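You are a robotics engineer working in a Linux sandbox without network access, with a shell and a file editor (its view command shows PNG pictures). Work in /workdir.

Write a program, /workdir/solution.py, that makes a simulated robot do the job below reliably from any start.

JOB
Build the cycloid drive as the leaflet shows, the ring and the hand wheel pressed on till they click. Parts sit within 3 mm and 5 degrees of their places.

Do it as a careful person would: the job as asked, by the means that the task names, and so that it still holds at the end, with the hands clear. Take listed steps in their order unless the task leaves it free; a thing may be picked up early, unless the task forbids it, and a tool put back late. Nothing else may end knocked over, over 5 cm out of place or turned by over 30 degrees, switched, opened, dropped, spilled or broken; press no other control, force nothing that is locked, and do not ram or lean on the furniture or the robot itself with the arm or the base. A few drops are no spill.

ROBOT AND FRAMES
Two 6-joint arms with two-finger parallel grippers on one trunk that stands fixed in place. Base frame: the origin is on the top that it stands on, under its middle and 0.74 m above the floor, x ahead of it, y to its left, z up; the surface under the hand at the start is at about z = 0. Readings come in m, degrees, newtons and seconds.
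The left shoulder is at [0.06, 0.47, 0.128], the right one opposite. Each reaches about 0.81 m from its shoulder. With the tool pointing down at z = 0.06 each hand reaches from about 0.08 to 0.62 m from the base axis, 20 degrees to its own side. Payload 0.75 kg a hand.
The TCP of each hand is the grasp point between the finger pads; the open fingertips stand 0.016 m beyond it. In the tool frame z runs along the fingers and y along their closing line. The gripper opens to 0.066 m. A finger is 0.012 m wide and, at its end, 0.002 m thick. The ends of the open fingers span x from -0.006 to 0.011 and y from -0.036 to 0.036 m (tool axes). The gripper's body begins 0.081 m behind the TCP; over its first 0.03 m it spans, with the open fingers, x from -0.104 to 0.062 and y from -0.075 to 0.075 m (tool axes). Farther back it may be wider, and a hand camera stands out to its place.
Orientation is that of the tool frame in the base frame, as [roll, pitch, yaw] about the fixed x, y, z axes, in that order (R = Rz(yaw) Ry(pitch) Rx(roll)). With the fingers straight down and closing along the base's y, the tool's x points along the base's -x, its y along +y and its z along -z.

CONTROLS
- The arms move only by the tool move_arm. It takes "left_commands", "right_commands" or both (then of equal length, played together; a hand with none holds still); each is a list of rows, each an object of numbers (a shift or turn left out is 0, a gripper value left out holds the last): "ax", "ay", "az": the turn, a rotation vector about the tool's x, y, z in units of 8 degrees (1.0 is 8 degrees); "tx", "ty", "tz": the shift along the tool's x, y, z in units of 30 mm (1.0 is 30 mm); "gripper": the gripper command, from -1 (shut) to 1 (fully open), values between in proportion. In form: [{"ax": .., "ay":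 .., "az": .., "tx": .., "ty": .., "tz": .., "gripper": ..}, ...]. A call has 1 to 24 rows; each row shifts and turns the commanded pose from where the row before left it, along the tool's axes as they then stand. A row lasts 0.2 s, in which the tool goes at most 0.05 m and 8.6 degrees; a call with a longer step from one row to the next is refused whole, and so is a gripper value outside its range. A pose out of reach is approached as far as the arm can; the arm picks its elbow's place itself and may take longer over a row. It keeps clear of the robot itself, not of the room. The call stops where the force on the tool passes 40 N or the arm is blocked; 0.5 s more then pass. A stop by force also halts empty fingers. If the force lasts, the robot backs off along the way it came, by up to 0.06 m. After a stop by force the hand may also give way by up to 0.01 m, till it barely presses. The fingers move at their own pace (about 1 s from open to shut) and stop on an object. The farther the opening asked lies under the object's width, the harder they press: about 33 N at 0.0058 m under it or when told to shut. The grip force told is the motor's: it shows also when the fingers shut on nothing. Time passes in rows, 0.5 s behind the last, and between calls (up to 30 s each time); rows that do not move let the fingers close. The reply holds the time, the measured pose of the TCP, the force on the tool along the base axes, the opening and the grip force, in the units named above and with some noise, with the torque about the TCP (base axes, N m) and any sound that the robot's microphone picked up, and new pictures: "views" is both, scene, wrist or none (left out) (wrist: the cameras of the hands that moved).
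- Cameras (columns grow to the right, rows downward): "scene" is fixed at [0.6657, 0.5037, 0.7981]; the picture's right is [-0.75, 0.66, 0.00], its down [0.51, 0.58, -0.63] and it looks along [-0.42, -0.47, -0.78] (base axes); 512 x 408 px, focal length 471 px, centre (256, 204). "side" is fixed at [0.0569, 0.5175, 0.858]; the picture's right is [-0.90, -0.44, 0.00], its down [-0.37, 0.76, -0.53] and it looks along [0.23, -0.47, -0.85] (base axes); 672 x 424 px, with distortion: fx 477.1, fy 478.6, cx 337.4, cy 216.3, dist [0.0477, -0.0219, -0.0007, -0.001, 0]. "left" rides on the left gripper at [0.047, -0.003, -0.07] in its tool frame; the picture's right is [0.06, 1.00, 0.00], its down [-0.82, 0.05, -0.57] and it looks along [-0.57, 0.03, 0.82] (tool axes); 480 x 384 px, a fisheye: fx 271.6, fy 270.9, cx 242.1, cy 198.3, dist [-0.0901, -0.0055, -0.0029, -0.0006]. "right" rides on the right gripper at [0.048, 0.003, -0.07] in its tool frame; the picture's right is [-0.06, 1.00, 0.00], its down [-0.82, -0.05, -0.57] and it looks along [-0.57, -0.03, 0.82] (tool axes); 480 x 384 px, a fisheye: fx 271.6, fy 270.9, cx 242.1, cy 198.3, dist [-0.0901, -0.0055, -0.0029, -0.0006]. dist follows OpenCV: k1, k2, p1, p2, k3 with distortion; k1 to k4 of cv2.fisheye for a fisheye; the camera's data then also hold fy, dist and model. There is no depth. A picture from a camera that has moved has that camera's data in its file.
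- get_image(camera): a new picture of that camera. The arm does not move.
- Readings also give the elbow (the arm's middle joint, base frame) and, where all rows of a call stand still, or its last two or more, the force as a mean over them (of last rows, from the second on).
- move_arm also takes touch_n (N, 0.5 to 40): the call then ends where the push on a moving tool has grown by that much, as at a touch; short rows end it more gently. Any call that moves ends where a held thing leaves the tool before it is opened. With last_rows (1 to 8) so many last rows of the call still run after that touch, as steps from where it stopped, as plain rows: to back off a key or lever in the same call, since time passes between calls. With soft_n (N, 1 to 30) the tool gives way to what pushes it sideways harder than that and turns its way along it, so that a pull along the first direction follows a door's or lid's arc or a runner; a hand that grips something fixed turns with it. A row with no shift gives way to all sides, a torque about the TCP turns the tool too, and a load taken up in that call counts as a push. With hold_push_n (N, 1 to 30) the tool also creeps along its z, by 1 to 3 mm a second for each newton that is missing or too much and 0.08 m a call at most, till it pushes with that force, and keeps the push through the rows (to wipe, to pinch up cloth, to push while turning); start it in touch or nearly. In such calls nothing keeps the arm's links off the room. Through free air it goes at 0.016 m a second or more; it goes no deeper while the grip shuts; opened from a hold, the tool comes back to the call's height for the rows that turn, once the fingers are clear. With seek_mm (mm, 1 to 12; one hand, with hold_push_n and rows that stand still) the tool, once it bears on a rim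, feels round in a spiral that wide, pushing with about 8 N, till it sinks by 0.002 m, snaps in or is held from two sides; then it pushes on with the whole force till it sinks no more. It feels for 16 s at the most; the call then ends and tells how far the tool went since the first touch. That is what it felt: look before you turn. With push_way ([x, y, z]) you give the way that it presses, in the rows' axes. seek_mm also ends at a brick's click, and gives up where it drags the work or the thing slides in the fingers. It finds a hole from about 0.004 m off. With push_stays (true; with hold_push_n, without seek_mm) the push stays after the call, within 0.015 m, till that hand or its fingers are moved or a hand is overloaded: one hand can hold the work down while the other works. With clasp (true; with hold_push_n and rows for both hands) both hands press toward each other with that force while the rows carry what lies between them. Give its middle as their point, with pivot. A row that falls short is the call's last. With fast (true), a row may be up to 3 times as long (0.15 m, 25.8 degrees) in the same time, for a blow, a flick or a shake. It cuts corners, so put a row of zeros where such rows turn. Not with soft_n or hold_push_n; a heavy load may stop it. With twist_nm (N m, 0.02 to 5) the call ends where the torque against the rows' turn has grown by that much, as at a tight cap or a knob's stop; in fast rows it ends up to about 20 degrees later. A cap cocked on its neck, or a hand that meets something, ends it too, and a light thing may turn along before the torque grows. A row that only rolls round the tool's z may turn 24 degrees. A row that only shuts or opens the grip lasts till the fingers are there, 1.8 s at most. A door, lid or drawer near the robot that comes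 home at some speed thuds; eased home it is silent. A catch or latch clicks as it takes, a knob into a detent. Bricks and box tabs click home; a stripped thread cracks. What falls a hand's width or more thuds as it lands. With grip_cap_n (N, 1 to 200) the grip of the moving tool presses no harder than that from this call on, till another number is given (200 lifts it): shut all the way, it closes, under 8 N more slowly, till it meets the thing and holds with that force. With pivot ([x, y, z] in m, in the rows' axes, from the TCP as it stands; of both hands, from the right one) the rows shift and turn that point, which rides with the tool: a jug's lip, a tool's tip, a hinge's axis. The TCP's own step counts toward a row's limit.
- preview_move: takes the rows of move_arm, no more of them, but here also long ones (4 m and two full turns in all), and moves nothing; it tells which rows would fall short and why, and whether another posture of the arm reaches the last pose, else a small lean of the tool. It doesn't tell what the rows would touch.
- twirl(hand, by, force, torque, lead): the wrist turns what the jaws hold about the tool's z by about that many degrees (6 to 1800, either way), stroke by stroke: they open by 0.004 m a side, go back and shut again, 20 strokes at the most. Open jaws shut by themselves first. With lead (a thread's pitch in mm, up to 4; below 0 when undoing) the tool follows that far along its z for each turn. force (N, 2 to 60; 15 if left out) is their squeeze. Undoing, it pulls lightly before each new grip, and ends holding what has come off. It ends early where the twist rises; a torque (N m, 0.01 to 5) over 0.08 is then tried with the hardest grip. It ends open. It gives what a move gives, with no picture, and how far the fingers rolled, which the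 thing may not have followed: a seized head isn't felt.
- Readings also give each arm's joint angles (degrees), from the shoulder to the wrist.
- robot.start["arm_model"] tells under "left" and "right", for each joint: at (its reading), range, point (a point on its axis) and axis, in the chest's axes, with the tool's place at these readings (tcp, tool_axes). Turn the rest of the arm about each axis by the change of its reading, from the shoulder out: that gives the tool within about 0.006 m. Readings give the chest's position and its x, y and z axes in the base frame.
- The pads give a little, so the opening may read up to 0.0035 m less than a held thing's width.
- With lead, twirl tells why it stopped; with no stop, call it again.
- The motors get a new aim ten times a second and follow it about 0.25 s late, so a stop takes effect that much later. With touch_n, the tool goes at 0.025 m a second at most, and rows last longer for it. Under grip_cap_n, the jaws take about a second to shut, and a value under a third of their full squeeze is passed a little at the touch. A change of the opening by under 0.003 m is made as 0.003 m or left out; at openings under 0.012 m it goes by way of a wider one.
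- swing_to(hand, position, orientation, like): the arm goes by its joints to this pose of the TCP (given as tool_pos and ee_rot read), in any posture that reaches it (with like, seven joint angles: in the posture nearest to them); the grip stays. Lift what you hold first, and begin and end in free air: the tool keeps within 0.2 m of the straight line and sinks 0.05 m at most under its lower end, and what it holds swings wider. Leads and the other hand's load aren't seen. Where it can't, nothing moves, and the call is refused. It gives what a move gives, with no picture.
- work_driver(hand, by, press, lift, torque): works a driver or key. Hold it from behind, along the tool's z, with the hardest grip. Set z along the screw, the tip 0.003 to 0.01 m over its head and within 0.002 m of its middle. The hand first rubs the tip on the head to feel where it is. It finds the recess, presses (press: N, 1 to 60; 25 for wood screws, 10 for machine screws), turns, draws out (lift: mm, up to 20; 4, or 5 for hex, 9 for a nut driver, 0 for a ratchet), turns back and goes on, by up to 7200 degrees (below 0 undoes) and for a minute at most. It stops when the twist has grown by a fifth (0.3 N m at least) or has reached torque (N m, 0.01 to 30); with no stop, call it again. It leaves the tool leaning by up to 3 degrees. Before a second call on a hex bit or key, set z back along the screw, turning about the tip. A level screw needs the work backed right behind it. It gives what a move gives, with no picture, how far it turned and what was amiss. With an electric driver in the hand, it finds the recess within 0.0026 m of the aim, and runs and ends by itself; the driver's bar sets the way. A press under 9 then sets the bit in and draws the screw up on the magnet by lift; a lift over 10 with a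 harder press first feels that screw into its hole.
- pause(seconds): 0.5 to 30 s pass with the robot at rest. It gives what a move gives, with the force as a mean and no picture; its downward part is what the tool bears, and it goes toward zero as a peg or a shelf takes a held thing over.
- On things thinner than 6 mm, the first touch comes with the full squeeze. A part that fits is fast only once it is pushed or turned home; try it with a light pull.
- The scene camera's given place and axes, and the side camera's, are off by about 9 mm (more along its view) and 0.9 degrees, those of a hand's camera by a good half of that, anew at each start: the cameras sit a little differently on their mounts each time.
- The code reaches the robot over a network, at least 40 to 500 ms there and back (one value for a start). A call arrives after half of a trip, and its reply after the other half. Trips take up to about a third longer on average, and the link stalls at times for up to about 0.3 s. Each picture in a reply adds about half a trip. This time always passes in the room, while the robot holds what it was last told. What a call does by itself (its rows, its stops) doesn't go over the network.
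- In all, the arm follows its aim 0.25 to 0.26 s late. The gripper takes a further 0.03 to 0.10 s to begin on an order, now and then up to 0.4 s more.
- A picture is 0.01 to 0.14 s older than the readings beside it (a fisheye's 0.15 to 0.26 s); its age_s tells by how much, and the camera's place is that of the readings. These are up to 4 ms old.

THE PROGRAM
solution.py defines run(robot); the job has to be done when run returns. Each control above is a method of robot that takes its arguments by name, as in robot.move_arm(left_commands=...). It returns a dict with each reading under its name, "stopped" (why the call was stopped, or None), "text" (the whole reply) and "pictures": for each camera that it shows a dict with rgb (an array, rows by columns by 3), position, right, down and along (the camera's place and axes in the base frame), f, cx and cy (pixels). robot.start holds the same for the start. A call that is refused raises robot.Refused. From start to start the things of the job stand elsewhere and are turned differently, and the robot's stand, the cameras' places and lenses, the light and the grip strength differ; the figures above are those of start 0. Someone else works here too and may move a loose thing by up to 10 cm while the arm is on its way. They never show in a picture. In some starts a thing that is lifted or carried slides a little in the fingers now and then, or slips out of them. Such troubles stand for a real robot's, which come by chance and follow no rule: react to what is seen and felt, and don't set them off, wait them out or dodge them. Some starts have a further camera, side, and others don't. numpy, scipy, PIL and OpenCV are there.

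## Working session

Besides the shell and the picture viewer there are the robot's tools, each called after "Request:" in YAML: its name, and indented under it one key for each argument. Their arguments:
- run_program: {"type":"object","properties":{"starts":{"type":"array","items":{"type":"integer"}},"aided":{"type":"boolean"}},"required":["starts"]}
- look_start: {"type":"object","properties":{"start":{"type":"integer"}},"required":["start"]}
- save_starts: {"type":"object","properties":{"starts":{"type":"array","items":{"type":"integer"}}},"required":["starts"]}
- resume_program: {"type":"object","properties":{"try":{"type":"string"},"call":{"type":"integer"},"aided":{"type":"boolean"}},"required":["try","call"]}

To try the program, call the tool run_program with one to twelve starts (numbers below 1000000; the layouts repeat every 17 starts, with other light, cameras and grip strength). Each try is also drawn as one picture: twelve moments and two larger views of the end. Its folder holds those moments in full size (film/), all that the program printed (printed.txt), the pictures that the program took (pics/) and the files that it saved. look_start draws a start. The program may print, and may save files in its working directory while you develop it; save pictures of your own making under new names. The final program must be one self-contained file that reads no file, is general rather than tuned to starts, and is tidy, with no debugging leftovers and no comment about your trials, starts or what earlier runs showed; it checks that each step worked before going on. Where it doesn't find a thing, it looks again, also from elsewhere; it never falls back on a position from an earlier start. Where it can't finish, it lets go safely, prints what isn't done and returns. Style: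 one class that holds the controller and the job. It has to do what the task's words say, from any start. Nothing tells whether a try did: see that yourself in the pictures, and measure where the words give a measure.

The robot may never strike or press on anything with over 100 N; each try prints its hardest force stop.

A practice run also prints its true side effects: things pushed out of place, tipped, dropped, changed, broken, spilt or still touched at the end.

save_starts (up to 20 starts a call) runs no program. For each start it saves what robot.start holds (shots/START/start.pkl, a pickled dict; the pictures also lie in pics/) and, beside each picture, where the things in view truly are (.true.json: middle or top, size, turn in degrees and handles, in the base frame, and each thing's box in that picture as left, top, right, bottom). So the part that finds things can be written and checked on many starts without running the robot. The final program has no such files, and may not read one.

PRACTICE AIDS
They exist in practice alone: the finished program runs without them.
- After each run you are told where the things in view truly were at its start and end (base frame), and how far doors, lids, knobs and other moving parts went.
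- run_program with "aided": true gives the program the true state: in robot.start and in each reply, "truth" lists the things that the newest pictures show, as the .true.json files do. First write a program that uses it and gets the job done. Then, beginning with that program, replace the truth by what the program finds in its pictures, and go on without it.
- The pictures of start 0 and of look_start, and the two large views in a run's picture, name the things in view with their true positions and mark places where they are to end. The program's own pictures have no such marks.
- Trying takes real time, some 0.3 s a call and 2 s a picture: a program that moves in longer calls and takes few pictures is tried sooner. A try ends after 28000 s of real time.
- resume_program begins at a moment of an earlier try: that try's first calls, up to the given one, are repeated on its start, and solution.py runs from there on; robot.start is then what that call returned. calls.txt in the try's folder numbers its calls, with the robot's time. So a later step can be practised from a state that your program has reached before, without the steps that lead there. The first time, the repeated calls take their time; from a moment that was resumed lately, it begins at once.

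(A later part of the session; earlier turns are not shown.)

```bash
cd /workdir && ls -la . dev | head -120 && wc -l dev/p*.py && cat dev/p4_job.py
```

```text
.:
total 140
drwxr-xr-x  10 agent agent  4096 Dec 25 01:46 .
drwxr-xr-x  22 root  root   4096 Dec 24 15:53 ..
drwxr-xr-x   2 agent agent  4096 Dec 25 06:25 dev
drwxr-xr-x   2 agent agent  4096 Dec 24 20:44 dev_019
drwxr-xr-x   2 agent agent  4096 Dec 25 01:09 dev_023
drwxr-xr-x   2 agent agent  4096 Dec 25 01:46 dev_025
-rw-r--r--   1 agent agent     0 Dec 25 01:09 log.txt
drwxr-xr-x   2 agent agent  4096 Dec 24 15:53 pics
drwxr-xr-x 131 agent agent  4096 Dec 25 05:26 runs
drwxr-xr-x  19 agent agent  4096 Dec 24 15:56 shots
-rw-r--r--   1 agent agent 99689 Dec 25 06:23 solution.py
drwxr-xr-x   3 agent agent  4096 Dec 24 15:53 start0

dev:
total 508468
drwxr-xr-x  2 agent agent      4096 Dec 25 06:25 .
drwxr-xr-x 10 agent agent      4096 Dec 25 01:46 ..
-rw-r--r--  1 agent agent      2384 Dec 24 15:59 base0.py
-rw-r--r--  1 agent agent       893 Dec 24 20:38 basebias.py
-rw-r--r--  1 agent agent 141480643 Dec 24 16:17 basefits.pkl
-rw-r--r--  1 agent agent 141480863 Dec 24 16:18 basefits2.pkl
-rw-r--r--  1 agent agent 141480863 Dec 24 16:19 basefits3.pkl
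-rw-r--r--  1 agent agent       448 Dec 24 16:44 build.py
-rw-r--r--  1 agent agent  71757223 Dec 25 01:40 cam_data.pkl
-rw-r--r--  1 agent agent       745 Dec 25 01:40 cam_data.py
-rw-r--r--  1 agent agent      1043 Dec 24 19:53 camdata.py
-rw-r--r--  1 agent agent      2999 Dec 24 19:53 camest.py
-rw-r--r--  1 agent agent      1350 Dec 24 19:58 camest2.py
-rw-r--r--  1 agent agent  19481467 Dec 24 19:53 camsets.pkl
-rw-r--r--  1 agent agent      1581 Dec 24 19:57 camtab.py
-rw-r--r--  1 agent agent       529 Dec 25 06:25 clicks.py
-rw-r--r--  1 agent agent      1665 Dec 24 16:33 colours.py
-rw-r--r--  1 agent agent       798 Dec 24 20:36 drift.py
-rw-r--r--  1 agent agent       880 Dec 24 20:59 drops.py
-rw-r--r--  1 agent agent       742 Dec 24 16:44 e1.py
-rw-r--r--  1 agent agent       268 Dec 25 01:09 e10.py
-rw-r--r--  1 agent agent      3758 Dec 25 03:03 e11.py
-rw-r--r--  1 agent agent      2088 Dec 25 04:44 e12.py
-rw-r--r--  1 agent agent       694 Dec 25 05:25 e13.py
-rw-r--r--  1 agent agent      1023 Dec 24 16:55 e2.py
-rw-r--r--  1 agent agent      1450 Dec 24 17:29 e3.py
-rw-r--r--  1 agent agent       730 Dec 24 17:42 e4.py
-rw-r--r--  1 agent agent      1502 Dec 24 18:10 e5.py
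-rw-r--r--  1 agent agent      1367 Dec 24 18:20 e6.py
-rw-r--r--  1 agent agent      1557 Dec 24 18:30 e7.py
-rw-r--r--  1 agent agent        68 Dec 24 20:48 e8.py
-rw-r--r--  1 agent agent      1667 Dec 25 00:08 e9.py
-rw-r--r--  1 agent agent       462 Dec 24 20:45 ed.py
-rw-r--r--  1 agent agent      2159 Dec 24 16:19 errmodel.py
-rw-r--r--  1 agent agent      2506 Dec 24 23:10 exam_test.py
-rw-r--r--  1 agent agent      2163 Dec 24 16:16 fitbase.py
-rw-r--r--  1 agent agent      2623 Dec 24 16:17 fitbase2.py
-rw-r--r--  1 agent agent      1295 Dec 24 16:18 fitbase3.py
-rw-r--r--  1 agent agent      3169 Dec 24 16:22 fitfinger.py
-rw-r--r--  1 agent agent      4363 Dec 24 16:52 fitshape.py
-rw-r--r--  1 agent agent        43 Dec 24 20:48 full.py
-rw-r--r--  1 agent agent   2155514 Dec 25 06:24 g.png
-rw-r--r--  1 agent agent    406372 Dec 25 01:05 g1.png
-rw-r--r--  1 agent agent    378640 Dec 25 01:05 g2.png
-rw-r--r--  1 agent agent       473 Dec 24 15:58 grid.py
-rw-r--r--  1 agent agent      9078 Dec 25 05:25 hooks.py
-rw-r--r--  1 agent agent       909 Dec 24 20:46 insp.py
-rw-r--r--  1 agent agent      1379 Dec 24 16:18 kin0.py
-rwxr-xr-x  1 agent agent       263 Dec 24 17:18 lg.sh
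-rw-r--r--  1 agent agent      1757 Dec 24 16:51 lib.py
-rw-r--r--  1 agent agent    545077 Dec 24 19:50 m0.png
-rw-r--r--  1 agent agent    459317 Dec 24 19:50 m1.png
-rw-r--r--  1 agent agent       425 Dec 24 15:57 mont.py
-rw-r--r--  1 agent agent       418 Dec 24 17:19 mv.py
-rw-r--r--  1 agent agent     19528 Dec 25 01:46 p1_tools.py
-rw-r--r--  1 agent agent     17680 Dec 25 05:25 p2_parts.py
-rw-r--r--  1 agent agent     28700 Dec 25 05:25 p3_class.py
-rw-r--r--  1 agent agent     33781 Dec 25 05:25 p4_job.py
-rw-r--r--  1 agent agent      1559 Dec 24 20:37 pecks.py
-rw-r--r--  1 agent agent      2268 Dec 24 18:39 plan_test.py
-rw-r--r--  1 agent agent       936 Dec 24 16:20 plot.py
-rw-r--r--  1 agent agent       225 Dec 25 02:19 probe.py
-rw-r--r--  1 agent agent       719 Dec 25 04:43 puts.py
-rw-r--r--  1 agent agent      1517 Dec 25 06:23 rock.py
-rw-r--r--  1 agent agent    113975 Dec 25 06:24 rock_033.pkl
-rw-r--r--  1 agent agent       640 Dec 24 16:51 sf.py
-rw-r--r--  1 agent agent       682 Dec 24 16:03 showlog.py
-rw-r--r--  1 agent agent       780 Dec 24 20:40 slips.py
-rw-r--r--  1 agent agent       979 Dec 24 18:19 steps.py
-rw-r--r--  1 agent agent       706 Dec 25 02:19 strip.py
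-rw-r--r--  1 agent agent       700 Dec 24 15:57 survey.py
-rw-r--r--  1 agent agent     22087 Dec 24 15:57 survey.txt
-rw-r--r--  1 agent agent      1101 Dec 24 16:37 t1.py
-rw-r--r--  1 agent agent       697 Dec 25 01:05 t10.py
-rw-r--r--  1 agent agent       690 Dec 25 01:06 t11.py
-rw-r--r--  1 agent agent       579 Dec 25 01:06 t12.py
-rw-r--r--  1 agent agent      1063 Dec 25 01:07 t13.py
-rw-r--r--  1 agent agent      1252 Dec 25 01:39 t14.py
-rw-r--r--  1 agent agent       856 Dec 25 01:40 t15.py
-rw-r--r--  1 agent agent      1761 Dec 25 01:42 t16.py
-rw-r--r--  1 agent agent       403 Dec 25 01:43 t17.py
-rw-r--r--  1 agent agent       732 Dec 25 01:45 t18.py
-rw-r--r--  1 agent agent       523 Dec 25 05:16 t19.py
-rw-r--r--  1 agent agent       913 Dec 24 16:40 t2.py
-rw-r--r--  1 agent agent    135169 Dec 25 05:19 t20.pkl
-rw-r--r--  1 agent agent      1604 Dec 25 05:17 t20.py
-rw-r--r--  1 agent agent       881 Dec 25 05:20 t21.py
-rw-r--r--  1 agent agent       554 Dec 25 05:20 t22.py
-rw-r--r--  1 agent agent      1583 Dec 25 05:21 t23.py
-rw-r--r--  1 agent agent       807 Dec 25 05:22 t24.py
-rw-r--r--  1 agent agent       871 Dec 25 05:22 t25.py
-rw-r--r--  1 agent agent      1583 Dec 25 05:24 t26.py
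-rw-r--r--  1 agent agent       909 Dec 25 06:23 t27.py
-rw-r--r--  1 agent agent      1438 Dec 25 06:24 t28.py
-rw-r--r--  1 agent agent       775 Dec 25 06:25 t29.py
-rw-r--r--  1 agent agent       614 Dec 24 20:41 t3.py
-rw-r--r--  1 agent agent      1310 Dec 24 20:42 t4.py
-rw-r--r--  1 agent agent       646 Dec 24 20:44 t5.py
-rw-r--r--  1 agent agent      1241 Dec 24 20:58 t6.py
-rw-r--r--  1 agent agent    255852 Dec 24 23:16 t7.pkl
-rw-r--r--  1 agent agent       585 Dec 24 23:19 t7.py
-rw-r--r--  1 agent agent       852 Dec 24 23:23 t8.py
-rw-r--r--  1 agent agent      1743 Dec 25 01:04 t9.py
   436 dev/p1_tools.py
   337 dev/p2_parts.py
   525 dev/p3_class.py
   660 dev/p4_job.py
    26 dev/pecks.py
    33 dev/plan_test.py
    13 dev/plot.py
     3 dev/probe.py
    10 dev/puts.py
  2043 total

    # ------------------------------------------------------------ planning

    def seats(self, kind):
        """The free places for this kind of part, in the base's frame."""
        x, z = np.array(kind.seat) * MM
        places = [flat(px * MM, py * MM, 0, z) for px, py in PINS] if kind is ROLLER else [flat(x, 0, 0, z)]
        return [seat for seat in places
                if all(part.kind is not kind or apart(part.seat, seat) > 0.01 for part in self.built)]

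    def effort(self, arm, kind, T, spared):
        """What it costs to take or leave a part with the tool at T, coming from above."""
        cost = self.strain(arm, T, open_gap(kind), spared)
        return cost if cost == np.inf else cost + self.strain(arm, raised(T, 0.048), open_gap(kind), spared)

    def transfer(self, things, targets, spared=(), leans=LEANS):
        """The cheapest way for one arm to take one of the things, all of a kind, to one of the poses."""
        kind, best = things[0].kind, Record(cost=np.inf)
        yaws = np.array(kind.holds)[:, 3]
        turns = yaws[:, None] - yaws
        misfit = np.where(abs(wrap(turns, kind.period)) < 1e-3, 0, np.inf) if kind.period else 0 * turns
        for lean, arm in product(leans, self.arms):
            extra = (lean / (10 * DEG)) ** 2 + unsuited(kind, lean) + 0.5 * arm.parked
            extra += 1.5 * self.flops.count((arm.name, lean))
            if extra >= best.cost:
                continue
            grasps = [grasp(hold, lean) for hold in kind.holds]
            takes = np.array([[self.effort(arm, kind, thing.T @ G, [thing]) for G in grasps] for thing in things])
            if takes.min() == np.inf:
                continue
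            puts = np.array([[self.effort(arm, kind, T @ G, [*things, *spared]) for G in grasps] for T in targets])
            total = extra + takes.min(0)[:, None] + puts.min(0) + misfit
            take, put = np.unravel_index(total.argmin(), total.shape)
            if total[take, put] < best.cost:
                best = Record(cost=total[take, put], arm=arm, lean=lean, grasp=grasps[take], gap=open_gap(kind),
                              thing=things[takes[:, take].argmin()], target=targets[puts[:, put].argmin()])
        return best

    def free_spots(self, kind, spared=()):
        """Bare places on the table between the arms, the roomiest and best reached first."""
        xy = lattice(np.arange(0.1, 0.45, 0.02), np.arange(-0.24, 0.241, 0.02))
        points = np.c_[xy, np.zeros(len(xy))]
        rooms = [np.linalg.norm(xy - thing.T[:2, 3], axis=1) - thing.kind.radius * MM
                 for thing in self.loose + self.rests if not any(thing is other for other in spared)]
        rooms += [np.linalg.norm((abs(carry(inv(self.base.T), points)[:, :2]) - 0.062).clip(0), axis=1),
                  behind_leaflet(carry(inv(self.leaflet), points)).max(1) - 0.05, np.hypot(*xy.T) - 0.1]
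        room = np.min(rooms, 0) - kind.radius * MM
        far = np.max([np.linalg.norm(xy - SHOULDER[hand][:2], axis=1) for hand in HANDS], 0)
        order = np.argsort(far.clip(0.53) - room.clip(0, 0.03) + 0.1 * abs(xy[:, 0] - 0.24))
        return [xy[i] for i in order if room[i] > 0.008]

    def ferry(self, things, targets):
        """A first leg to a place on the table from where the part can be taken on to one of the poses."""
        kind, best = things[0].kind, Record(cost=np.inf)
        for count, spot in enumerate(self.free_spots(kind, things)[:30]):
            for yaw in np.arange(3) / 3 * kind.period if kind.period else [0]:
                stop = Record(kind=kind, T=flat(*spot, yaw))
                second = self.transfer([stop], targets, [self.base, *things])
                if second.cost < best.cost:
                    first = self.transfer(things, [stop.T], leans=np.r_[LEANS, STEEP_LEANS])
                    first.cost += second.cost
                    best = min(best, first, key=lambda plan: plan.cost)
            if best.cost < 3 + count:
                break
        return best

    def best_target(self, arm, targets, spared=()):
        """Of the poses, and those that look the same, the one to which the held part is best brought."""
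        kind = arm.held.kind
        turns = np.arange(0, TURN - 1e-6, kind.period or TURN / 36)
        options = [T @ flat(yaw=turn) for T in targets for turn in turns]
        tools = [T @ inv(arm.held.in_hand) for T in options]
        costs = [self.effort(arm, kind, T, spared) + 0.2 * abs(joints_for(arm.name, T)[5] - arm.q[5]) for T in tools]
        return options[np.argmin(costs)] if min(costs) < np.inf else None

    # ------------------------------------------------------------ taking a part

    def pick(self, plan):
        """Takes a part as planned. Tells whether it did; if the part has moved, a new plan is needed."""
        arm, thing, kind = plan.arm, plan.thing, plan.thing.kind
        planned = thing.T
        above = top_of(kind, planned) - carry(planned @ plan.grasp, TIP)[2]
        self.travel(arm, raised(planned @ plan.grasp, max(above + 0.03, 0.045)), FULL_GAP)
        if thing.place == 'table' and not self.still_there(arm, thing, plan.grasp):
            return False
        self.grip(arm, plan.gap)
        if not self.thread(arm, lambda: raised(thing.T @ plan.grasp, above), TIP, kind.leeway * MM,
                           lambda: self.measure(self.look(arm), thing), PECKS[:8]):
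            self.rise(arm, 0.04)
            return False
        self.settle(arm, thing.T @ plan.grasp, level=1.1 * MM, height=0.8 * MM, tries=4)
        self.measure(self.look(arm), thing)
        self.grip(arm, 0)
        thing.in_hand = inv(self.tool(arm)) @ thing.T
        thing.in_hand[1, 3] -= carry(thing.in_hand @ plan.grasp, TIP)[1]
        arm.held = thing
        self.forget(thing)
        if thing.foot:
            self.rests.append(Record(kind=kind, T=thing.T))
        self.check_grip(arm)
        self.check_hold(self.look(arm))
        self.rise(arm, 0.045)
        return True

    def still_there(self, arm, thing, hold):
        """Whether a loose part is still fit to be taken by this hold. If it is gone, looks round for it."""
        kind, before = thing.kind, thing.T
        if any(thing is other for other in self.restock(self.look(arm), kind, before)):
            return (abs(wrap(yaw_of(thing.T) - yaw_of(before))) < 25 * DEG
                    and self.effort(arm, kind, thing.T @ hold, [thing]) < np.inf)
        self.forget(thing)
        known = len(self.loose)
        for view in self.look_round(before[:3, 3], 0.26):
            self.restock(view, kind, before)
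            if len(self.loose) > known:
                break
        return False

    def forget(self, thing):
        self.loose = [other for other in self.loose if other is not thing]

    def rise(self, arm, height):
        T = self.tool(arm)
        self.drive(arm, [self.aim(arm, raised(T, share * height)) for share in (0.3, 1)], speed=0.012, free=False)

    def gripped(self, arm):
        return abs(arm.gap - (arm.held.kind.width - 1) * MM) < 3.5 * MM

    def check_grip(self, arm):
        if not self.gripped(arm):
            raise Trouble(f'the {arm.held.kind.name} is not held as it should be')

    def check_hold(self, view):
        """Measures how the part sits between the fingers, where it may have slid. Tells whether it is seen."""
        thing, to_camera = view.arm.held, inv(view.mount)
        outline = outline_in(view, whole(thing.kind))
        doubt = spread(0.8, 0.8, 1.5, 2 if thing.kind.period else 0.1)
        fits = [fit_pose(view, outline, to_camera @ thing.in_hand, doubt, (7, 5, 3, 2, 2))]
        if not fits[0] or fits[0].share < 0.75:
            slid = []
            for swing in np.arange(-24, 25, 4) * DEG:
                T = to_camera @ pose(TIP, (0, swing, 0)) @ pose(-TIP) @ thing.in_hand
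                shifts = lattice(np.arange(-6, 7) * MM, [0], np.arange(-4, 9) * MM) @ (view.mount @ T)[:3, :3]
                edges = outline(T)
                if len(edges) >= 14:
                    scores = edge_scores(view, edges, T, shifts, 1.5)
                    slid.append((scores.max(), T @ pose(shifts[scores.argmax()])))
            for _, T in sorted(slid, key=lambda entry: -entry[0])[:3]:
< truncated lines 280-491 >
...y one."""
        anew = True
        for yaw in np.arange(4) * TURN / 4:
            options = [(arm, self.base.T @ grasp((10 * np.cos(yaw), 10 * np.sin(yaw), 56, yaw), lean), lean)
                       for arm in self.arms for lean in LEANS[LEANS < OVERHEAD]]
            costs = [self.strain(arm, T, FULL_GAP, [self.base]) + 9 * arm.parked + 5 * abs(lean)
                     for arm, T, lean in options]
            if min(costs) < np.inf:
                arm, T, _ = options[np.argmin(costs)]
                self.travel(arm, T, FULL_GAP)
                view = self.look(arm)
                self.check_base(view, anew)
                anew = False
                yield view

    def built_part(self, kind):
        return next(part for part in self.built if part.kind is kind)

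    def cam_turn(self):
        """By how much the cam is turned from its place, while its eccentric is still in sight."""
        turns = []
        for view in self.round_shaft():
            guess = inv(view.T) @ self.base.T @ self.built_part(CAM).seat
            fit = fit_pose(view, outline_in(view, SUNK_CAM), guess, spread(1.5, 0.2, 0.05, 20), (7, 5, 3, 2, 2))
            if fit and fit.share > 0.55:
                turns.append(yaw_of(inv(guess) @ fit.T))
        return np.mean(turns) if turns else 0.

    def disc_throw(self):
        """The way from the middle of the shaft to that of the disc in the base's frame, or None."""
        disc, throws = self.built_part(DISC), []
        for view in self.round_shaft():
            base = inv(view.T) @ self.base.T
            fits = [fit_pose(view, outline_in(view, SHAFT_END), base, spread(1, 0.05, 0.05, 0.1), (5, 3, 2, 2)),
                    fit_pose(view, self.outline(view, disc), base @ disc.seat, spread(1.5, 0.1, 0.1, 5),
                             (7, 5, 3, 2, 2))]
            if all(fit and fit.share > 0.55 for fit in fits):
                throws.append(carry(inv(base), fits[1].T[:3, 3]) - carry(inv(base), fits[0].T[:3, 3]))
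        return np.mean(throws, 0) if len(throws) > 2 else None

    def turn(self, kind, holds, *turns):
        """Grips a part on the base's axis by one of the holds and brings it to each of the turns in order."""
        arm = self.reach_over_base(kind, holds, open_gap(kind), turns)
        self.grip(arm, 0)
        start = inv(self.base.T) @ self.tool(arm)
        for turn in turns:
            goal, _ = self.nearest(arm, self.base.T @ flat(yaw=turn) @ start, TIP, 2 * MM)
            self.drive(arm, [goal], free=False)
        self.grip(arm, open_gap(kind))
        self.rise(arm, 0.04)
        self.grip(arm, FULL_GAP)

    def true_cam(self):
        """The bearing and the disc turn the light cam as they go on, so it is turned back by its shaft."""
        for allowed in np.array([0.9, 1.1, 1.3, 1.5, 2]) * DEG:
            turn = self.cam_turn()
            if abs(turn) < allowed:
                return
            self.turn(CAM, SHAFT_HOLDS, -turn)

    def true_hidden_cam(self):
        """The flange hides the cam and may have turned it too. The disc shows by how much: it trails the
        cam by the same play either way, so the cam is rocked to both sides and back to the true middle."""
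        sideways = []
        for turns in ((-ROCK, ROCK), (-2 * ROCK,)):
            self.turn(CAM, SHAFT_HOLDS, *turns)
            self.rocked += turns[-1]
            throw = self.disc_throw()
            sideways += [] if throw is None else [carry(flat(yaw=-self.rocked), throw)[1]]
        error = np.mean(sideways) / (THROW * MM) if len(sideways) == 2 else 0
        back = -self.rocked - error
        self.turn(CAM, SHAFT_HOLDS, back + FLANGE_PLAY, back)
        self.rocked = 0

    def true_wheel(self, wheel, seen, wish):
        """The wheel takes the cam along if it turns as it is pressed on, so it is turned back as it was."""
        for _ in range(3):
            if seen is None or abs(seen.turn - wish) < 1.5 * DEG:
                return
            self.turn(WHEEL, holds((0, 0, 47), 8, seen.turn), wish - seen.turn)
            seen = self.check_seat(wheel)

    def finish(self, part):
        """Checks that the part sits at its seat, and does what else it needs there."""
        kind = part.kind
        before = seen = self.check_seat(part)
        if kind in (RING, WHEEL) and not self.clicked and (seen or kind is WHEEL):
            (self.press_ring if kind is RING else self.press_wheel)()
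            seen = self.check_seat(part)
            if not self.clicked and seen and (kind is WHEEL or seen.height > 1.3 * MM):
                raise Trouble(f'the {kind.name} has not clicked')
        if not seen and not (kind is WHEEL and self.clicked):
            self.built.pop()
            raise Trouble(f'the {kind.name} is not at its seat')
        if kind is DISC:
            self.true_cam()
        if kind is WHEEL:
            self.true_wheel(part, seen, np.clip(before.turn if before else 0, -2.5 * DEG, 2.5 * DEG))
        part.checked = True

    # ------------------------------------------------------------ parts that fell

    def find_missing(self, kind):
        """Gets back a part that fell or was overlooked."""
        for place in self.likely_places(kind):
            thing = self.examine(kind, place)
            if thing and self.recover(thing):
                return
        raise Trouble(f'a {kind.name} is still missing')

    def likely_places(self, kind):
        """Where to look for a missing part: on the base, then wherever a survey shows its colour."""
        yield self.base.T[:2, 3]
        views = [view for arm in self.arms for view in self.survey(arm)]
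        rows = [row for view in views for row in spots([view], kind, TABLE, self.leaflet)]
        rows = [row for row in rows if np.linalg.norm(row[1:] - self.base.T[:2, 3]) > 0.06]
        yield from (row[1:] for row in distinct(rows, self.whereabouts(kind), 0.02)[:6])

    def recover(self, thing):
        """Lists a found part as built or as loose; if it lies badly, stands it on the table first."""
        kind = thing.kind
        seat = next((seat for seat in self.seats(kind) if in_place(kind, inv(self.base.T @ seat) @ thing.T)), None)
        foot = kind.lies * MM * (thing.T[2, 3] > kind.lies * MM / 2)
        if seat is not None:
            self.enter(thing, seat)
        elif tilt_of(thing.T) < 4 * DEG and abs(thing.T[2, 3] - foot) < 3 * MM and not self.on_base(thing.T[:2, 3]):
            self.list_as_loose(thing, foot)
        else:
            plan = self.rescue(thing)
            if plan.cost == np.inf or not self.pick(plan):
                return False
            self.set_down(plan.arm)
        return True

    def whereabouts(self, kind):
        """Where the known parts of a kind are."""
        return ([thing.T[:2, 3] for thing in self.loose if thing.kind is kind]
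                + [(self.base.T @ part.seat)[:2, 3] for part in self.built if part.kind is kind])

    def examine(self, kind, place):
        """Looks closely for a part near a place, however it lies. Gives it, or None."""
        views = list(self.look_round(np.r_[place, 0.01], 0.19))
        if np.linalg.norm(place - self.base.T[:2, 3]) < 0.12:
            for view in views:
                self.see_base(view, anew=view is views[0])
        return self.identify(views, kind, place)

    def identify(self, views, kind, place):
        """The part near a place, other than the known ones, whose edges and colour suit all the views."""
        rows = [np.r_[row, max(lift + (kind.bands[0] - min(kind.height / 2, 6)) * MM, 5 * MM)]
                for lift in np.arange(-9, 46, 9) * MM
                for row in spots(views, kind, place + [[-0.075], [0.075]], self.leaflet, lift)]
        rows = [row for row in rows if np.linalg.norm(row[1:3] - place) < 0.075
                and not all(against_leaflet(view, row[1:], self.leaflet) for view in views)]
        best, most = None, 0.65
        for _, *middle in distinct(rows, self.whereabouts(kind), 0.011)[:4]:
            for T in self.likely_poses(views, kind, middle):
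                thing = Record(kind=kind, place='fallen', T=T, foot=0.)
                self.follow(views, thing, spread(3, 3, 10, 10), 7)
                share = self.follow(views, thing, spread(1.5, 1.5, 4, 4), 3)
                if (share > most and distinct([np.r_[0, thing.T[:2, 3]]], self.whereabouts(kind), 0.008)
                        and np.mean([self.colour_share(view, thing) for view in views]) > 0.3):
                    best, most = thing, share
        return best

    def colour_share(self, view, thing):
        """How much of a fallen part a view has in its colour, where no known thing accounts for that."""
        kind, eye = thing.kind, view.T[:3, 3]
        points = carry(thing.T, bulk(kind))
        colours, seen = colours_at(view, points[None])
        seen = seen[0] & (points[:, 2] > -2 * MM)
        alike = against_leaflet(view, points, self.leaflet)
        for other, T in self.assembly():
            own_points, own_eye = carry(inv(T), points), carry(inv(T), eye)
            seen &= ~hidden(other.shape, own_points, own_eye)
            backed = hidden(other.shape, own_points, 2 * own_points - own_eye)
            alike[backed] = other is kind or (kind is WHEEL and other is BASE)
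        return (kind.colour(*colours)[0] * (seen & ~alike)).mean()

    def likely_poses(self, views, kind, middle):
        """The poses of a fallen part, with its middle near a point, that suit the views best."""
        shifts = lattice(*[np.linspace(-1, 1, 7) * max(kind.radius / 4, 7) * MM] * 2, np.linspace(-8, 8, 5) * MM)
        outlines = [self.outline(view, Record(kind=kind, place='fallen')) for view in views]
        found = []
        for posture in postures(kind):
            T, scores = pose(middle) @ posture, np.zeros(len(shifts))
            for view, outline in zip(views, outlines):
                edges = outline(inv(view.T) @ T)
                if len(edges) >= 14:
                    edges = edges[::len(edges) // 80 + 1]
                    scores += edge_scores(view, edges, inv(view.T) @ T, shifts @ T[:3, :3], 1 + kind.radius / 25)
            found.append((scores.max(), pose(shifts[scores.argmax()]) @ T))
        return [T for _, T in sorted(found, key=lambda entry: -entry[0])[:10]]

    def rescue(self, thing):
        """The best way to take a fallen part: with the fingers level, clear of what lies round it, and
        leaning so that they can stand it up."""
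        kind, best = thing.kind, Record(cost=np.inf)
        close = [other for other in self.loose if apart(other.T, thing.T) < (other.kind.radius + kind.radius + 30) * MM]
        round_it = self.assembly() + [(other.kind, other.T) for other in close]
        for hold, lean, play in product(kind.holds, np.arange(-90, 91, 5) * DEG, (kind.play, 6)):
            G = grasp(hold, lean) @ pose((0, 0, 3 * MM * abs(np.sin(lean))))
            T, gap = thing.T @ G, (kind.width + play) * MM
            cost = (lean / (20 * DEG)) ** 2 + unsuited(kind, lean) + (T[2, 1] / 0.1) ** 2 + 2 * (play < kind.play)
            if cost >= best.cost or T[2, 2] > -0.5:
                continue
            fingers = carry(T, finger_bulk(gap))
            cost += 0.5 * (sum(inside(other.shape, carry(inv(where), fingers)).sum() for other, where in round_it)
                           + (fingers[:, 2] < 0).sum())
            for arm in self.arms:
                total = cost + self.effort(arm, kind, T, [self.base, *close]) if cost < best.cost else np.inf
                if total < best.cost:
                    best = Record(cost=total, arm=arm, thing=thing, grasp=G, gap=gap)
        return best

    # ------------------------------------------------------------ the job

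    def add_part(self, kind):
        """Takes a loose part to its seat, or to a place from where the other arm can."""
        things = [thing for thing in self.loose if thing.kind is kind]
        targets = [self.base.T @ seat for seat in self.seats(kind)]
        plan = direct = self.transfer(things, targets, [self.base])
        if direct.cost > 8:
            plan = min(direct, self.ferry(things, targets), key=lambda way: way.cost + 4 * (way is not direct))
        if plan.cost == np.inf:
            raise Trouble(f'the {kind.name} is out of reach')
        self.flops.append((plan.arm.name, plan.lean))
        if not self.pick(plan):
            return
        self.flops = []
        if plan is direct:
            self.insert(plan.arm)
        else:
            self.set_down(plan.arm, plan.target)

    def free_hands(self):
        """Draws the hands back after a step went wrong, and puts down what they hold."""
        for arm in self.arms:
            if arm.parked:
                continue
            if arm.held and not self.gripped(arm):
                self.grip(arm, arm.gap + arm.held.kind.play * MM)
                arm.held = None
            self.rise(arm, 0.05)
            self.anchor(arm)
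            if arm.held:
                self.set_down(arm)
            self.grip(arm, FULL_GAP)
        self.upset = False

    def step(self, kind):
        """Does the next thing that the parts of this kind need."""
        if self.upset:
            self.free_hands()
        elif not self.ready:
            self.get_ready()
        elif self.base_lost:
            self.regain_base()
        elif self.built and not self.built[-1].checked:
            self.finish(self.built[-1])
        elif sum(thing.kind is kind for thing in self.loose) < len(self.seats(kind)):
            self.find_missing(kind)
        else:
            self.add_part(kind)

    def done(self, kind):
        return not self.seats(kind) and all(part.checked for part in self.built if part.kind is kind)

    def build(self):
        """Puts in all the parts in their order, as far as that can be done."""
        for kind in PARTS:
            patience, self.clicked = 40 + 4 * len(self.seats(kind)), False
            while not self.done(kind):
                if patience < 0:
                    return
                try:
                    self.step(kind)
                    patience -= 1
                except (Trouble, np.linalg.LinAlgError) as trouble:
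                    print(f'Trying again: {trouble}.')
                    self.upset = True
                    patience -= 4

    def run(self):
        self.build()
        for _ in range(3):
            try:
                if self.upset:
                    self.free_hands()
                for arm in self.arms:
                    self.park(arm)
                break
            except Trouble as trouble:
                print(f'The hands are not clear yet: {trouble}.')
                self.upset = True
        undone = [kind.name for kind in PARTS if not self.done(kind)]
        print(f'Not done: {", ".join(undone)}.' if undone else 'The drive is built.')


def run(robot):
    CycloidBuilder(robot).run()
```

```bash
cd /workdir && sed -n 150,400p dev/p4_job.py
```

```text
        fit = max(filter(None, fits), key=lambda fit: fit.share + 0.12 * (fit is fits[0]), default=None)
        return self.accept_hold(view, fit)

    def accept_hold(self, view, fit):
        if fit is None or fit.share < 0.55:
            return False
        view.arm.held.in_hand = view.mount @ fit.T
        return True

    # ------------------------------------------------------------ putting a part down

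    def holding(self, arm, T):
        """The tool's pose that has the held part at T."""
        return T @ inv(arm.held.in_hand)

    def lower(self, arm, T, point, push, speed=0.003):
        """Lowers a point of the tool in steps to its place at pose T, or till it bears on something.
        Tells how high over that place it stays."""
        def height():
            return (carry(self.tool(arm), point) - carry(T, point))[2]

        aim = height()
        while True:
            aim = max(aim - 0.009, -push)
            self.drive(arm, [self.nearest(arm, raised(T, aim), point)[0]], speed, free=False)
            if aim == -push or height() > aim + 0.009:
                return height()

    def thread(self, arm, mouth, point, leeway, watch, pecks):
        """Brings a point of the tool down past a tight place, at which mouth() gives the tool's pose.
        Before each try, watch() measures things anew. Tells whether it went in.

        An arm that bears on a rim slides away from its shoulder, so it comes down on the near side."""
        pushes = PUSHES[:1] if arm.held and arm.held.kind in ON_SHAFT else PUSHES
        for count, (x, y) in enumerate(pecks):
            near = about_z(arm.q[0])[:, 0] * -1.5 * MM
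            self.settle(arm, pose(near + (x, y, 0.004)) @ mouth(), point, 2.5 * leeway, 2 * MM)
            if not watch():
                return False
            self.settle(arm, pose(near + (x, y, 0.003)) @ mouth(), point, leeway, 1.5 * MM)
            for push, sunk, share in pushes:
                height = self.lower(arm, pose(share * near + (x, y, 0)) @ mouth(), point, push, 0.0011)
                if height < -(sunk if arm.held else 0.0027):
                    return True
            self.rise(arm, 0.005 - min(height, 0))
            if count % 4 == 3:
                self.anchor(arm)
        return False

    def let_go(self, arm):
        thing = arm.held
        thing.T = self.tool(arm) @ thing.in_hand
        self.drive(arm, [arm.q], free=False)
        arm.held = None
        for _ in range(3):
            self.grip(arm, open_gap(thing.kind))
            self.rise(arm, 0.05)
            self.grip(arm, FULL_GAP)
            if arm.gap > FULL_GAP - 4 * MM:
                break
            self.rise(arm, -0.046)      # the part hangs on the spread fingers
        return thing

    def set_down(self, arm, wish=None):
        """Stands the held part on a bare place of the table, if it can at the pose wished for. A part that
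        was taken lying is turned as upright as the table lets the hand, and tips onto its foot from there."""
        thing, kind = arm.held, arm.held.kind
        self.check_grip(arm)
        self.check_hold(self.look(arm))
        swing = pose(TIP, (0, np.sign(thing.in_hand[0, 2]) * 2 * DEG, 0)) @ pose(-TIP)
        while carry(inv(thing.in_hand), HAND_BULK)[:, 2].min() < 0.016 and thing.in_hand[2, 2] > -0.95:
            thing.in_hand = swing @ thing.in_hand
        T = self.place_for(arm, wish)
        if T is None:       # it can't be stood up, so it is put down as it lies
            thing.in_hand = inv(grasp(kind.holds[0], 0))
            T = self.place_for(arm, None)
        if T is None:
            raise Trouble(f'there is no place to put the {kind.name} down')
        self.travel(arm, self.holding(arm, raised(T, 0.04)))
        self.check_grip(arm)
        self.settle(arm, self.holding(arm, raised(T, 0.01)), level=2 * MM, height=2 * MM)
        self.lower(arm, self.holding(arm, T), thing.in_hand[:3, 3], 0.004)
        self.list_as_loose(self.let_go(arm), 0.)

    def place_for(self, arm, wish):
        yaw = yaw_of(self.tool(arm) @ arm.held.in_hand)
        places = ([] if wish is None else [wish]) + [flat(*spot, yaw) for spot in self.free_spots(arm.held.kind)[:80]]
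        return next((T for T in (self.best_target(arm, [place]) for place in places) if T is not None), None)

    def list_as_loose(self, thing, foot):
        thing.place, thing.foot, thing.T = 'table', foot, flat(*thing.T[:2, 3], yaw_of(thing.T), foot)
        self.loose.append(thing)

    # ------------------------------------------------------------ putting a part in

    def check_base(self, view, anew=True):
        if not self.see_base(view, anew):
            self.base_lost = True
            raise Trouble('the base is not where it was')

    def watch(self, arm, anew=False):
        """Measures the held part and the base in one picture."""
        view = self.look(arm)
        self.check_grip(arm)
        self.check_hold(view)
        self.check_base(view, anew)
        return True

    def insert(self, arm):
        """Takes the held part to a free seat and leaves it there."""
        kind = arm.held.kind
        for _ in range(4):
            base = self.base.T
            target = self.best_target(arm, [base @ seat for seat in self.seats(kind)], [self.base])
            if target is None:
                raise Trouble(f'the {kind.name} can\'t reach its seat as it is held')
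            seat, tool = inv(base) @ target, self.holding(arm, target)
            self.travel(arm, raised(tool, self.summit() + 0.012 - seat[2, 3]))
            self.watch(arm, anew=True)
            change = inv(tool) @ self.holding(arm, self.base.T @ seat)
            if np.linalg.norm(change[:3, 3]) < 0.008 and np.linalg.norm(untwist(change)[3:]) < 6 * DEG:
                break
        pecks = PECKS[:3] if kind is WHEEL else PECKS       # a wheel that misses swings round in the fingers
        for height, shift, leeway in kind.gates:
            gate = pose((shift * MM, 0, height * MM - seat[2, 3])) @ seat
            if not self.thread(arm, lambda: self.holding(arm, self.base.T @ gate), arm.held.in_hand[:3, 3],
                               leeway * MM, lambda: self.watch(arm), pecks):
                raise Trouble(f'the {kind.name} does not go on')
        if kind not in ON_SHAFT:        # those slide down by themselves
            self.lower(arm, self.holding(arm, self.base.T @ seat), arm.held.in_hand[:3, 3], 0.003)
        self.enter(self.let_go(arm), seat)

    def enter(self, part, seat):
        """Counts a part as built; it has yet to be checked."""
        part.place, part.seat, part.checked = 'base', seat, False
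        self.built.append(part)

    def inspect(self, view, part):
        """A part's pose relative to its seat, or None if the view doesn't show it there."""
        seat = inv(view.T) @ self.base.T @ part.seat
        doubt = spread(0.8, 1, 0.7, 6 if part.kind.period else 0.1)
        fit = fit_pose(view, self.outline(view, part), seat, doubt, (6, 4, 3, 2, 2))
        seen = fit and fit.share > (0.45 if part.kind is WHEEL else 0.58)
        return inv(seat) @ fit.T if seen and in_place(part.kind, inv(seat) @ fit.T) else None

    def check_seat(self, part):
        """How high a part lies over its seat and how it is turned, or None unless two views show it there."""
        arm = next((arm for arm in self.arms if not arm.parked), self.arms[0])
        found = []
        for views in ([self.look(arm)], self.look_round(self.base.T[:3, 3], 0.19)):
            for view in views:
                T = self.inspect(view, part) if self.see_base(view, anew=True) else None
                found += [] if T is None else [(T[2, 3], yaw_of(T))]
                if len(found) == 2:
                    height, turn = np.mean(found, 0)
                    return Record(height=height, turn=turn)
        return None

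    def press(self, arm):
        """Pushes straight down, harder and harder, till something clicks."""
        for force in (6, 11, 16, 21, 26, 31):
            levers = joint_effects(arm.name, arm.q, carry(chain(arm.name, arm.q)[0], TIP))[2]
            self.drive(arm, [arm.q - force * levers / STIFFNESS], speed=0.004, free=False)
            self.send(arm, [{'tx': 0.}])
            if self.clicked:
                break
        self.drive(arm, [arm.q], free=False)

    def reach_over_base(self, kind, holds, gap, turns=(0,)):
        """Brings the open fingers of the better placed arm to one of the holds, given in the base's frame,
        with room for the turns. Fingers in line with the shoulder don't turn the wheel when the arm slides;
        fingers in line with the cam's throw don't push the disc round."""
        sweep = np.unique(np.linspace(min(0, *turns), max(0, *turns), 4))

        def cost(option):
            arm, lean, hold = option
            T = self.base.T @ grasp(hold, lean)
            askew = (np.cos(yaw_of(T) - joints_for(arm.name, T)[0]) ** 2 * (kind is WHEEL)
                     + np.cos(hold[3]) ** 2 * (kind is CAM))
            efforts = [self.effort(arm, kind, self.base.T @ flat(yaw=turn) @ grasp(hold, lean), [self.base])
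                       for turn in sweep]
            return (lean / (5 * DEG)) ** 2 + 3 * askew + arm.parked + max(efforts)

        best = min(product(self.arms, LEANS, holds), key=cost)
        if cost(best) == np.inf:
            raise Trouble(f'the {kind.name} on the base is out of reach')
        arm, G = best[0], grasp(best[2], best[1])
        self.travel(arm, raised(self.base.T @ G, 0.04), gap)
        self.check_base(self.look(arm))
        self.settle(arm, raised(self.base.T @ G, 0.014), level=MM, height=2.5 * MM)
        self.settle(arm, self.base.T @ G, level=0.8 * MM, height=0.9 * MM)
        return arm

    def press_ring(self):
        """The ring has to be pressed evenly, so the fingers spread in its bore and bear on both sides of it."""
        arm = self.reach_over_base(RING, holds((0, 0, 29.5), 6, 30 * DEG), 0.057)
        self.grip(arm, FULL_GAP)
        self.press(arm)
        self.grip(arm, 0.056)
        self.rise(arm, 0.05)
        self.grip(arm, FULL_GAP)

    def press_wheel(self):
        arm = self.reach_over_base(WHEEL, holds((0, 0, 64), 24), 0.014)
        self.lower(arm, raised(self.tool(arm), -0.005), TIP, 0.002)
        self.press(arm)
        self.rise(arm, 0.05)
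        self.grip(arm, FULL_GAP)

    def round_shaft(self):
        """Gives close views of the cam's shaft from four sides, one by one."""
        anew = True
        for yaw in np.arange(4) * TURN / 4:
            options = [(arm, self.base.T @ grasp((10 * np.cos(yaw), 10 * np.sin(yaw), 56, yaw), lean), lean)
                       for arm in self.arms for lean in LEANS[LEANS < OVERHEAD]]
            costs = [self.strain(arm, T, FULL_GAP, [self.base]) + 9 * arm.parked + 5 * abs(lean)
                     for arm, T, lean in options]
            if min(costs) < np.inf:
                arm, T, _ = options[np.argmin(costs)]
                self.travel(arm, T, FULL_GAP)
                view = self.look(arm)
                self.check_base(view, anew)
                anew = False
                yield view

    def built_part(self, kind):
        return next(part for part in self.built if part.kind is kind)

    def cam_turn(self):
        """By how much the cam is turned from its place, while its eccentric is still in sight."""
        turns = []
        for view in self.round_shaft():
            guess = inv(view.T) @ self.base.T @ self.built_part(CAM).seat
            fit = fit_pose(view, outline_in(view, SUNK_CAM), guess, spread(1.5, 0.2, 0.05, 20), (7, 5, 3, 2, 2))
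            if fit and fit.share > 0.55:
                turns.append(yaw_of(inv(guess) @ fit.T))
        return np.mean(turns) if turns else 0.

    def disc_throw(self):
        """The way from the middle of the shaft to that of the disc in the base's frame, or None."""
        disc, throws = self.built_part(DISC), []
        for view in self.round_shaft():
            base = inv(view.T) @ self.base.T
            fits = [fit_pose(view, outline_in(view, SHAFT_END), base, spread(1, 0.05, 0.05, 0.1), (5, 3, 2, 2)),
                    fit_pose(view, self.outline(view, disc), base @ disc.seat, spread(1.5, 0.1, 0.1, 5),
                             (7, 5, 3, 2, 2))]
            if all(fit and fit.share > 0.55 for fit in fits):
                throws.append(carry(inv(base), fits[1].T[:3, 3]) - carry(inv(base), fits[0].T[:3, 3]))
        return np.mean(throws, 0) if len(throws) > 2 else None

    def turn(self, kind, holds, *turns):
```

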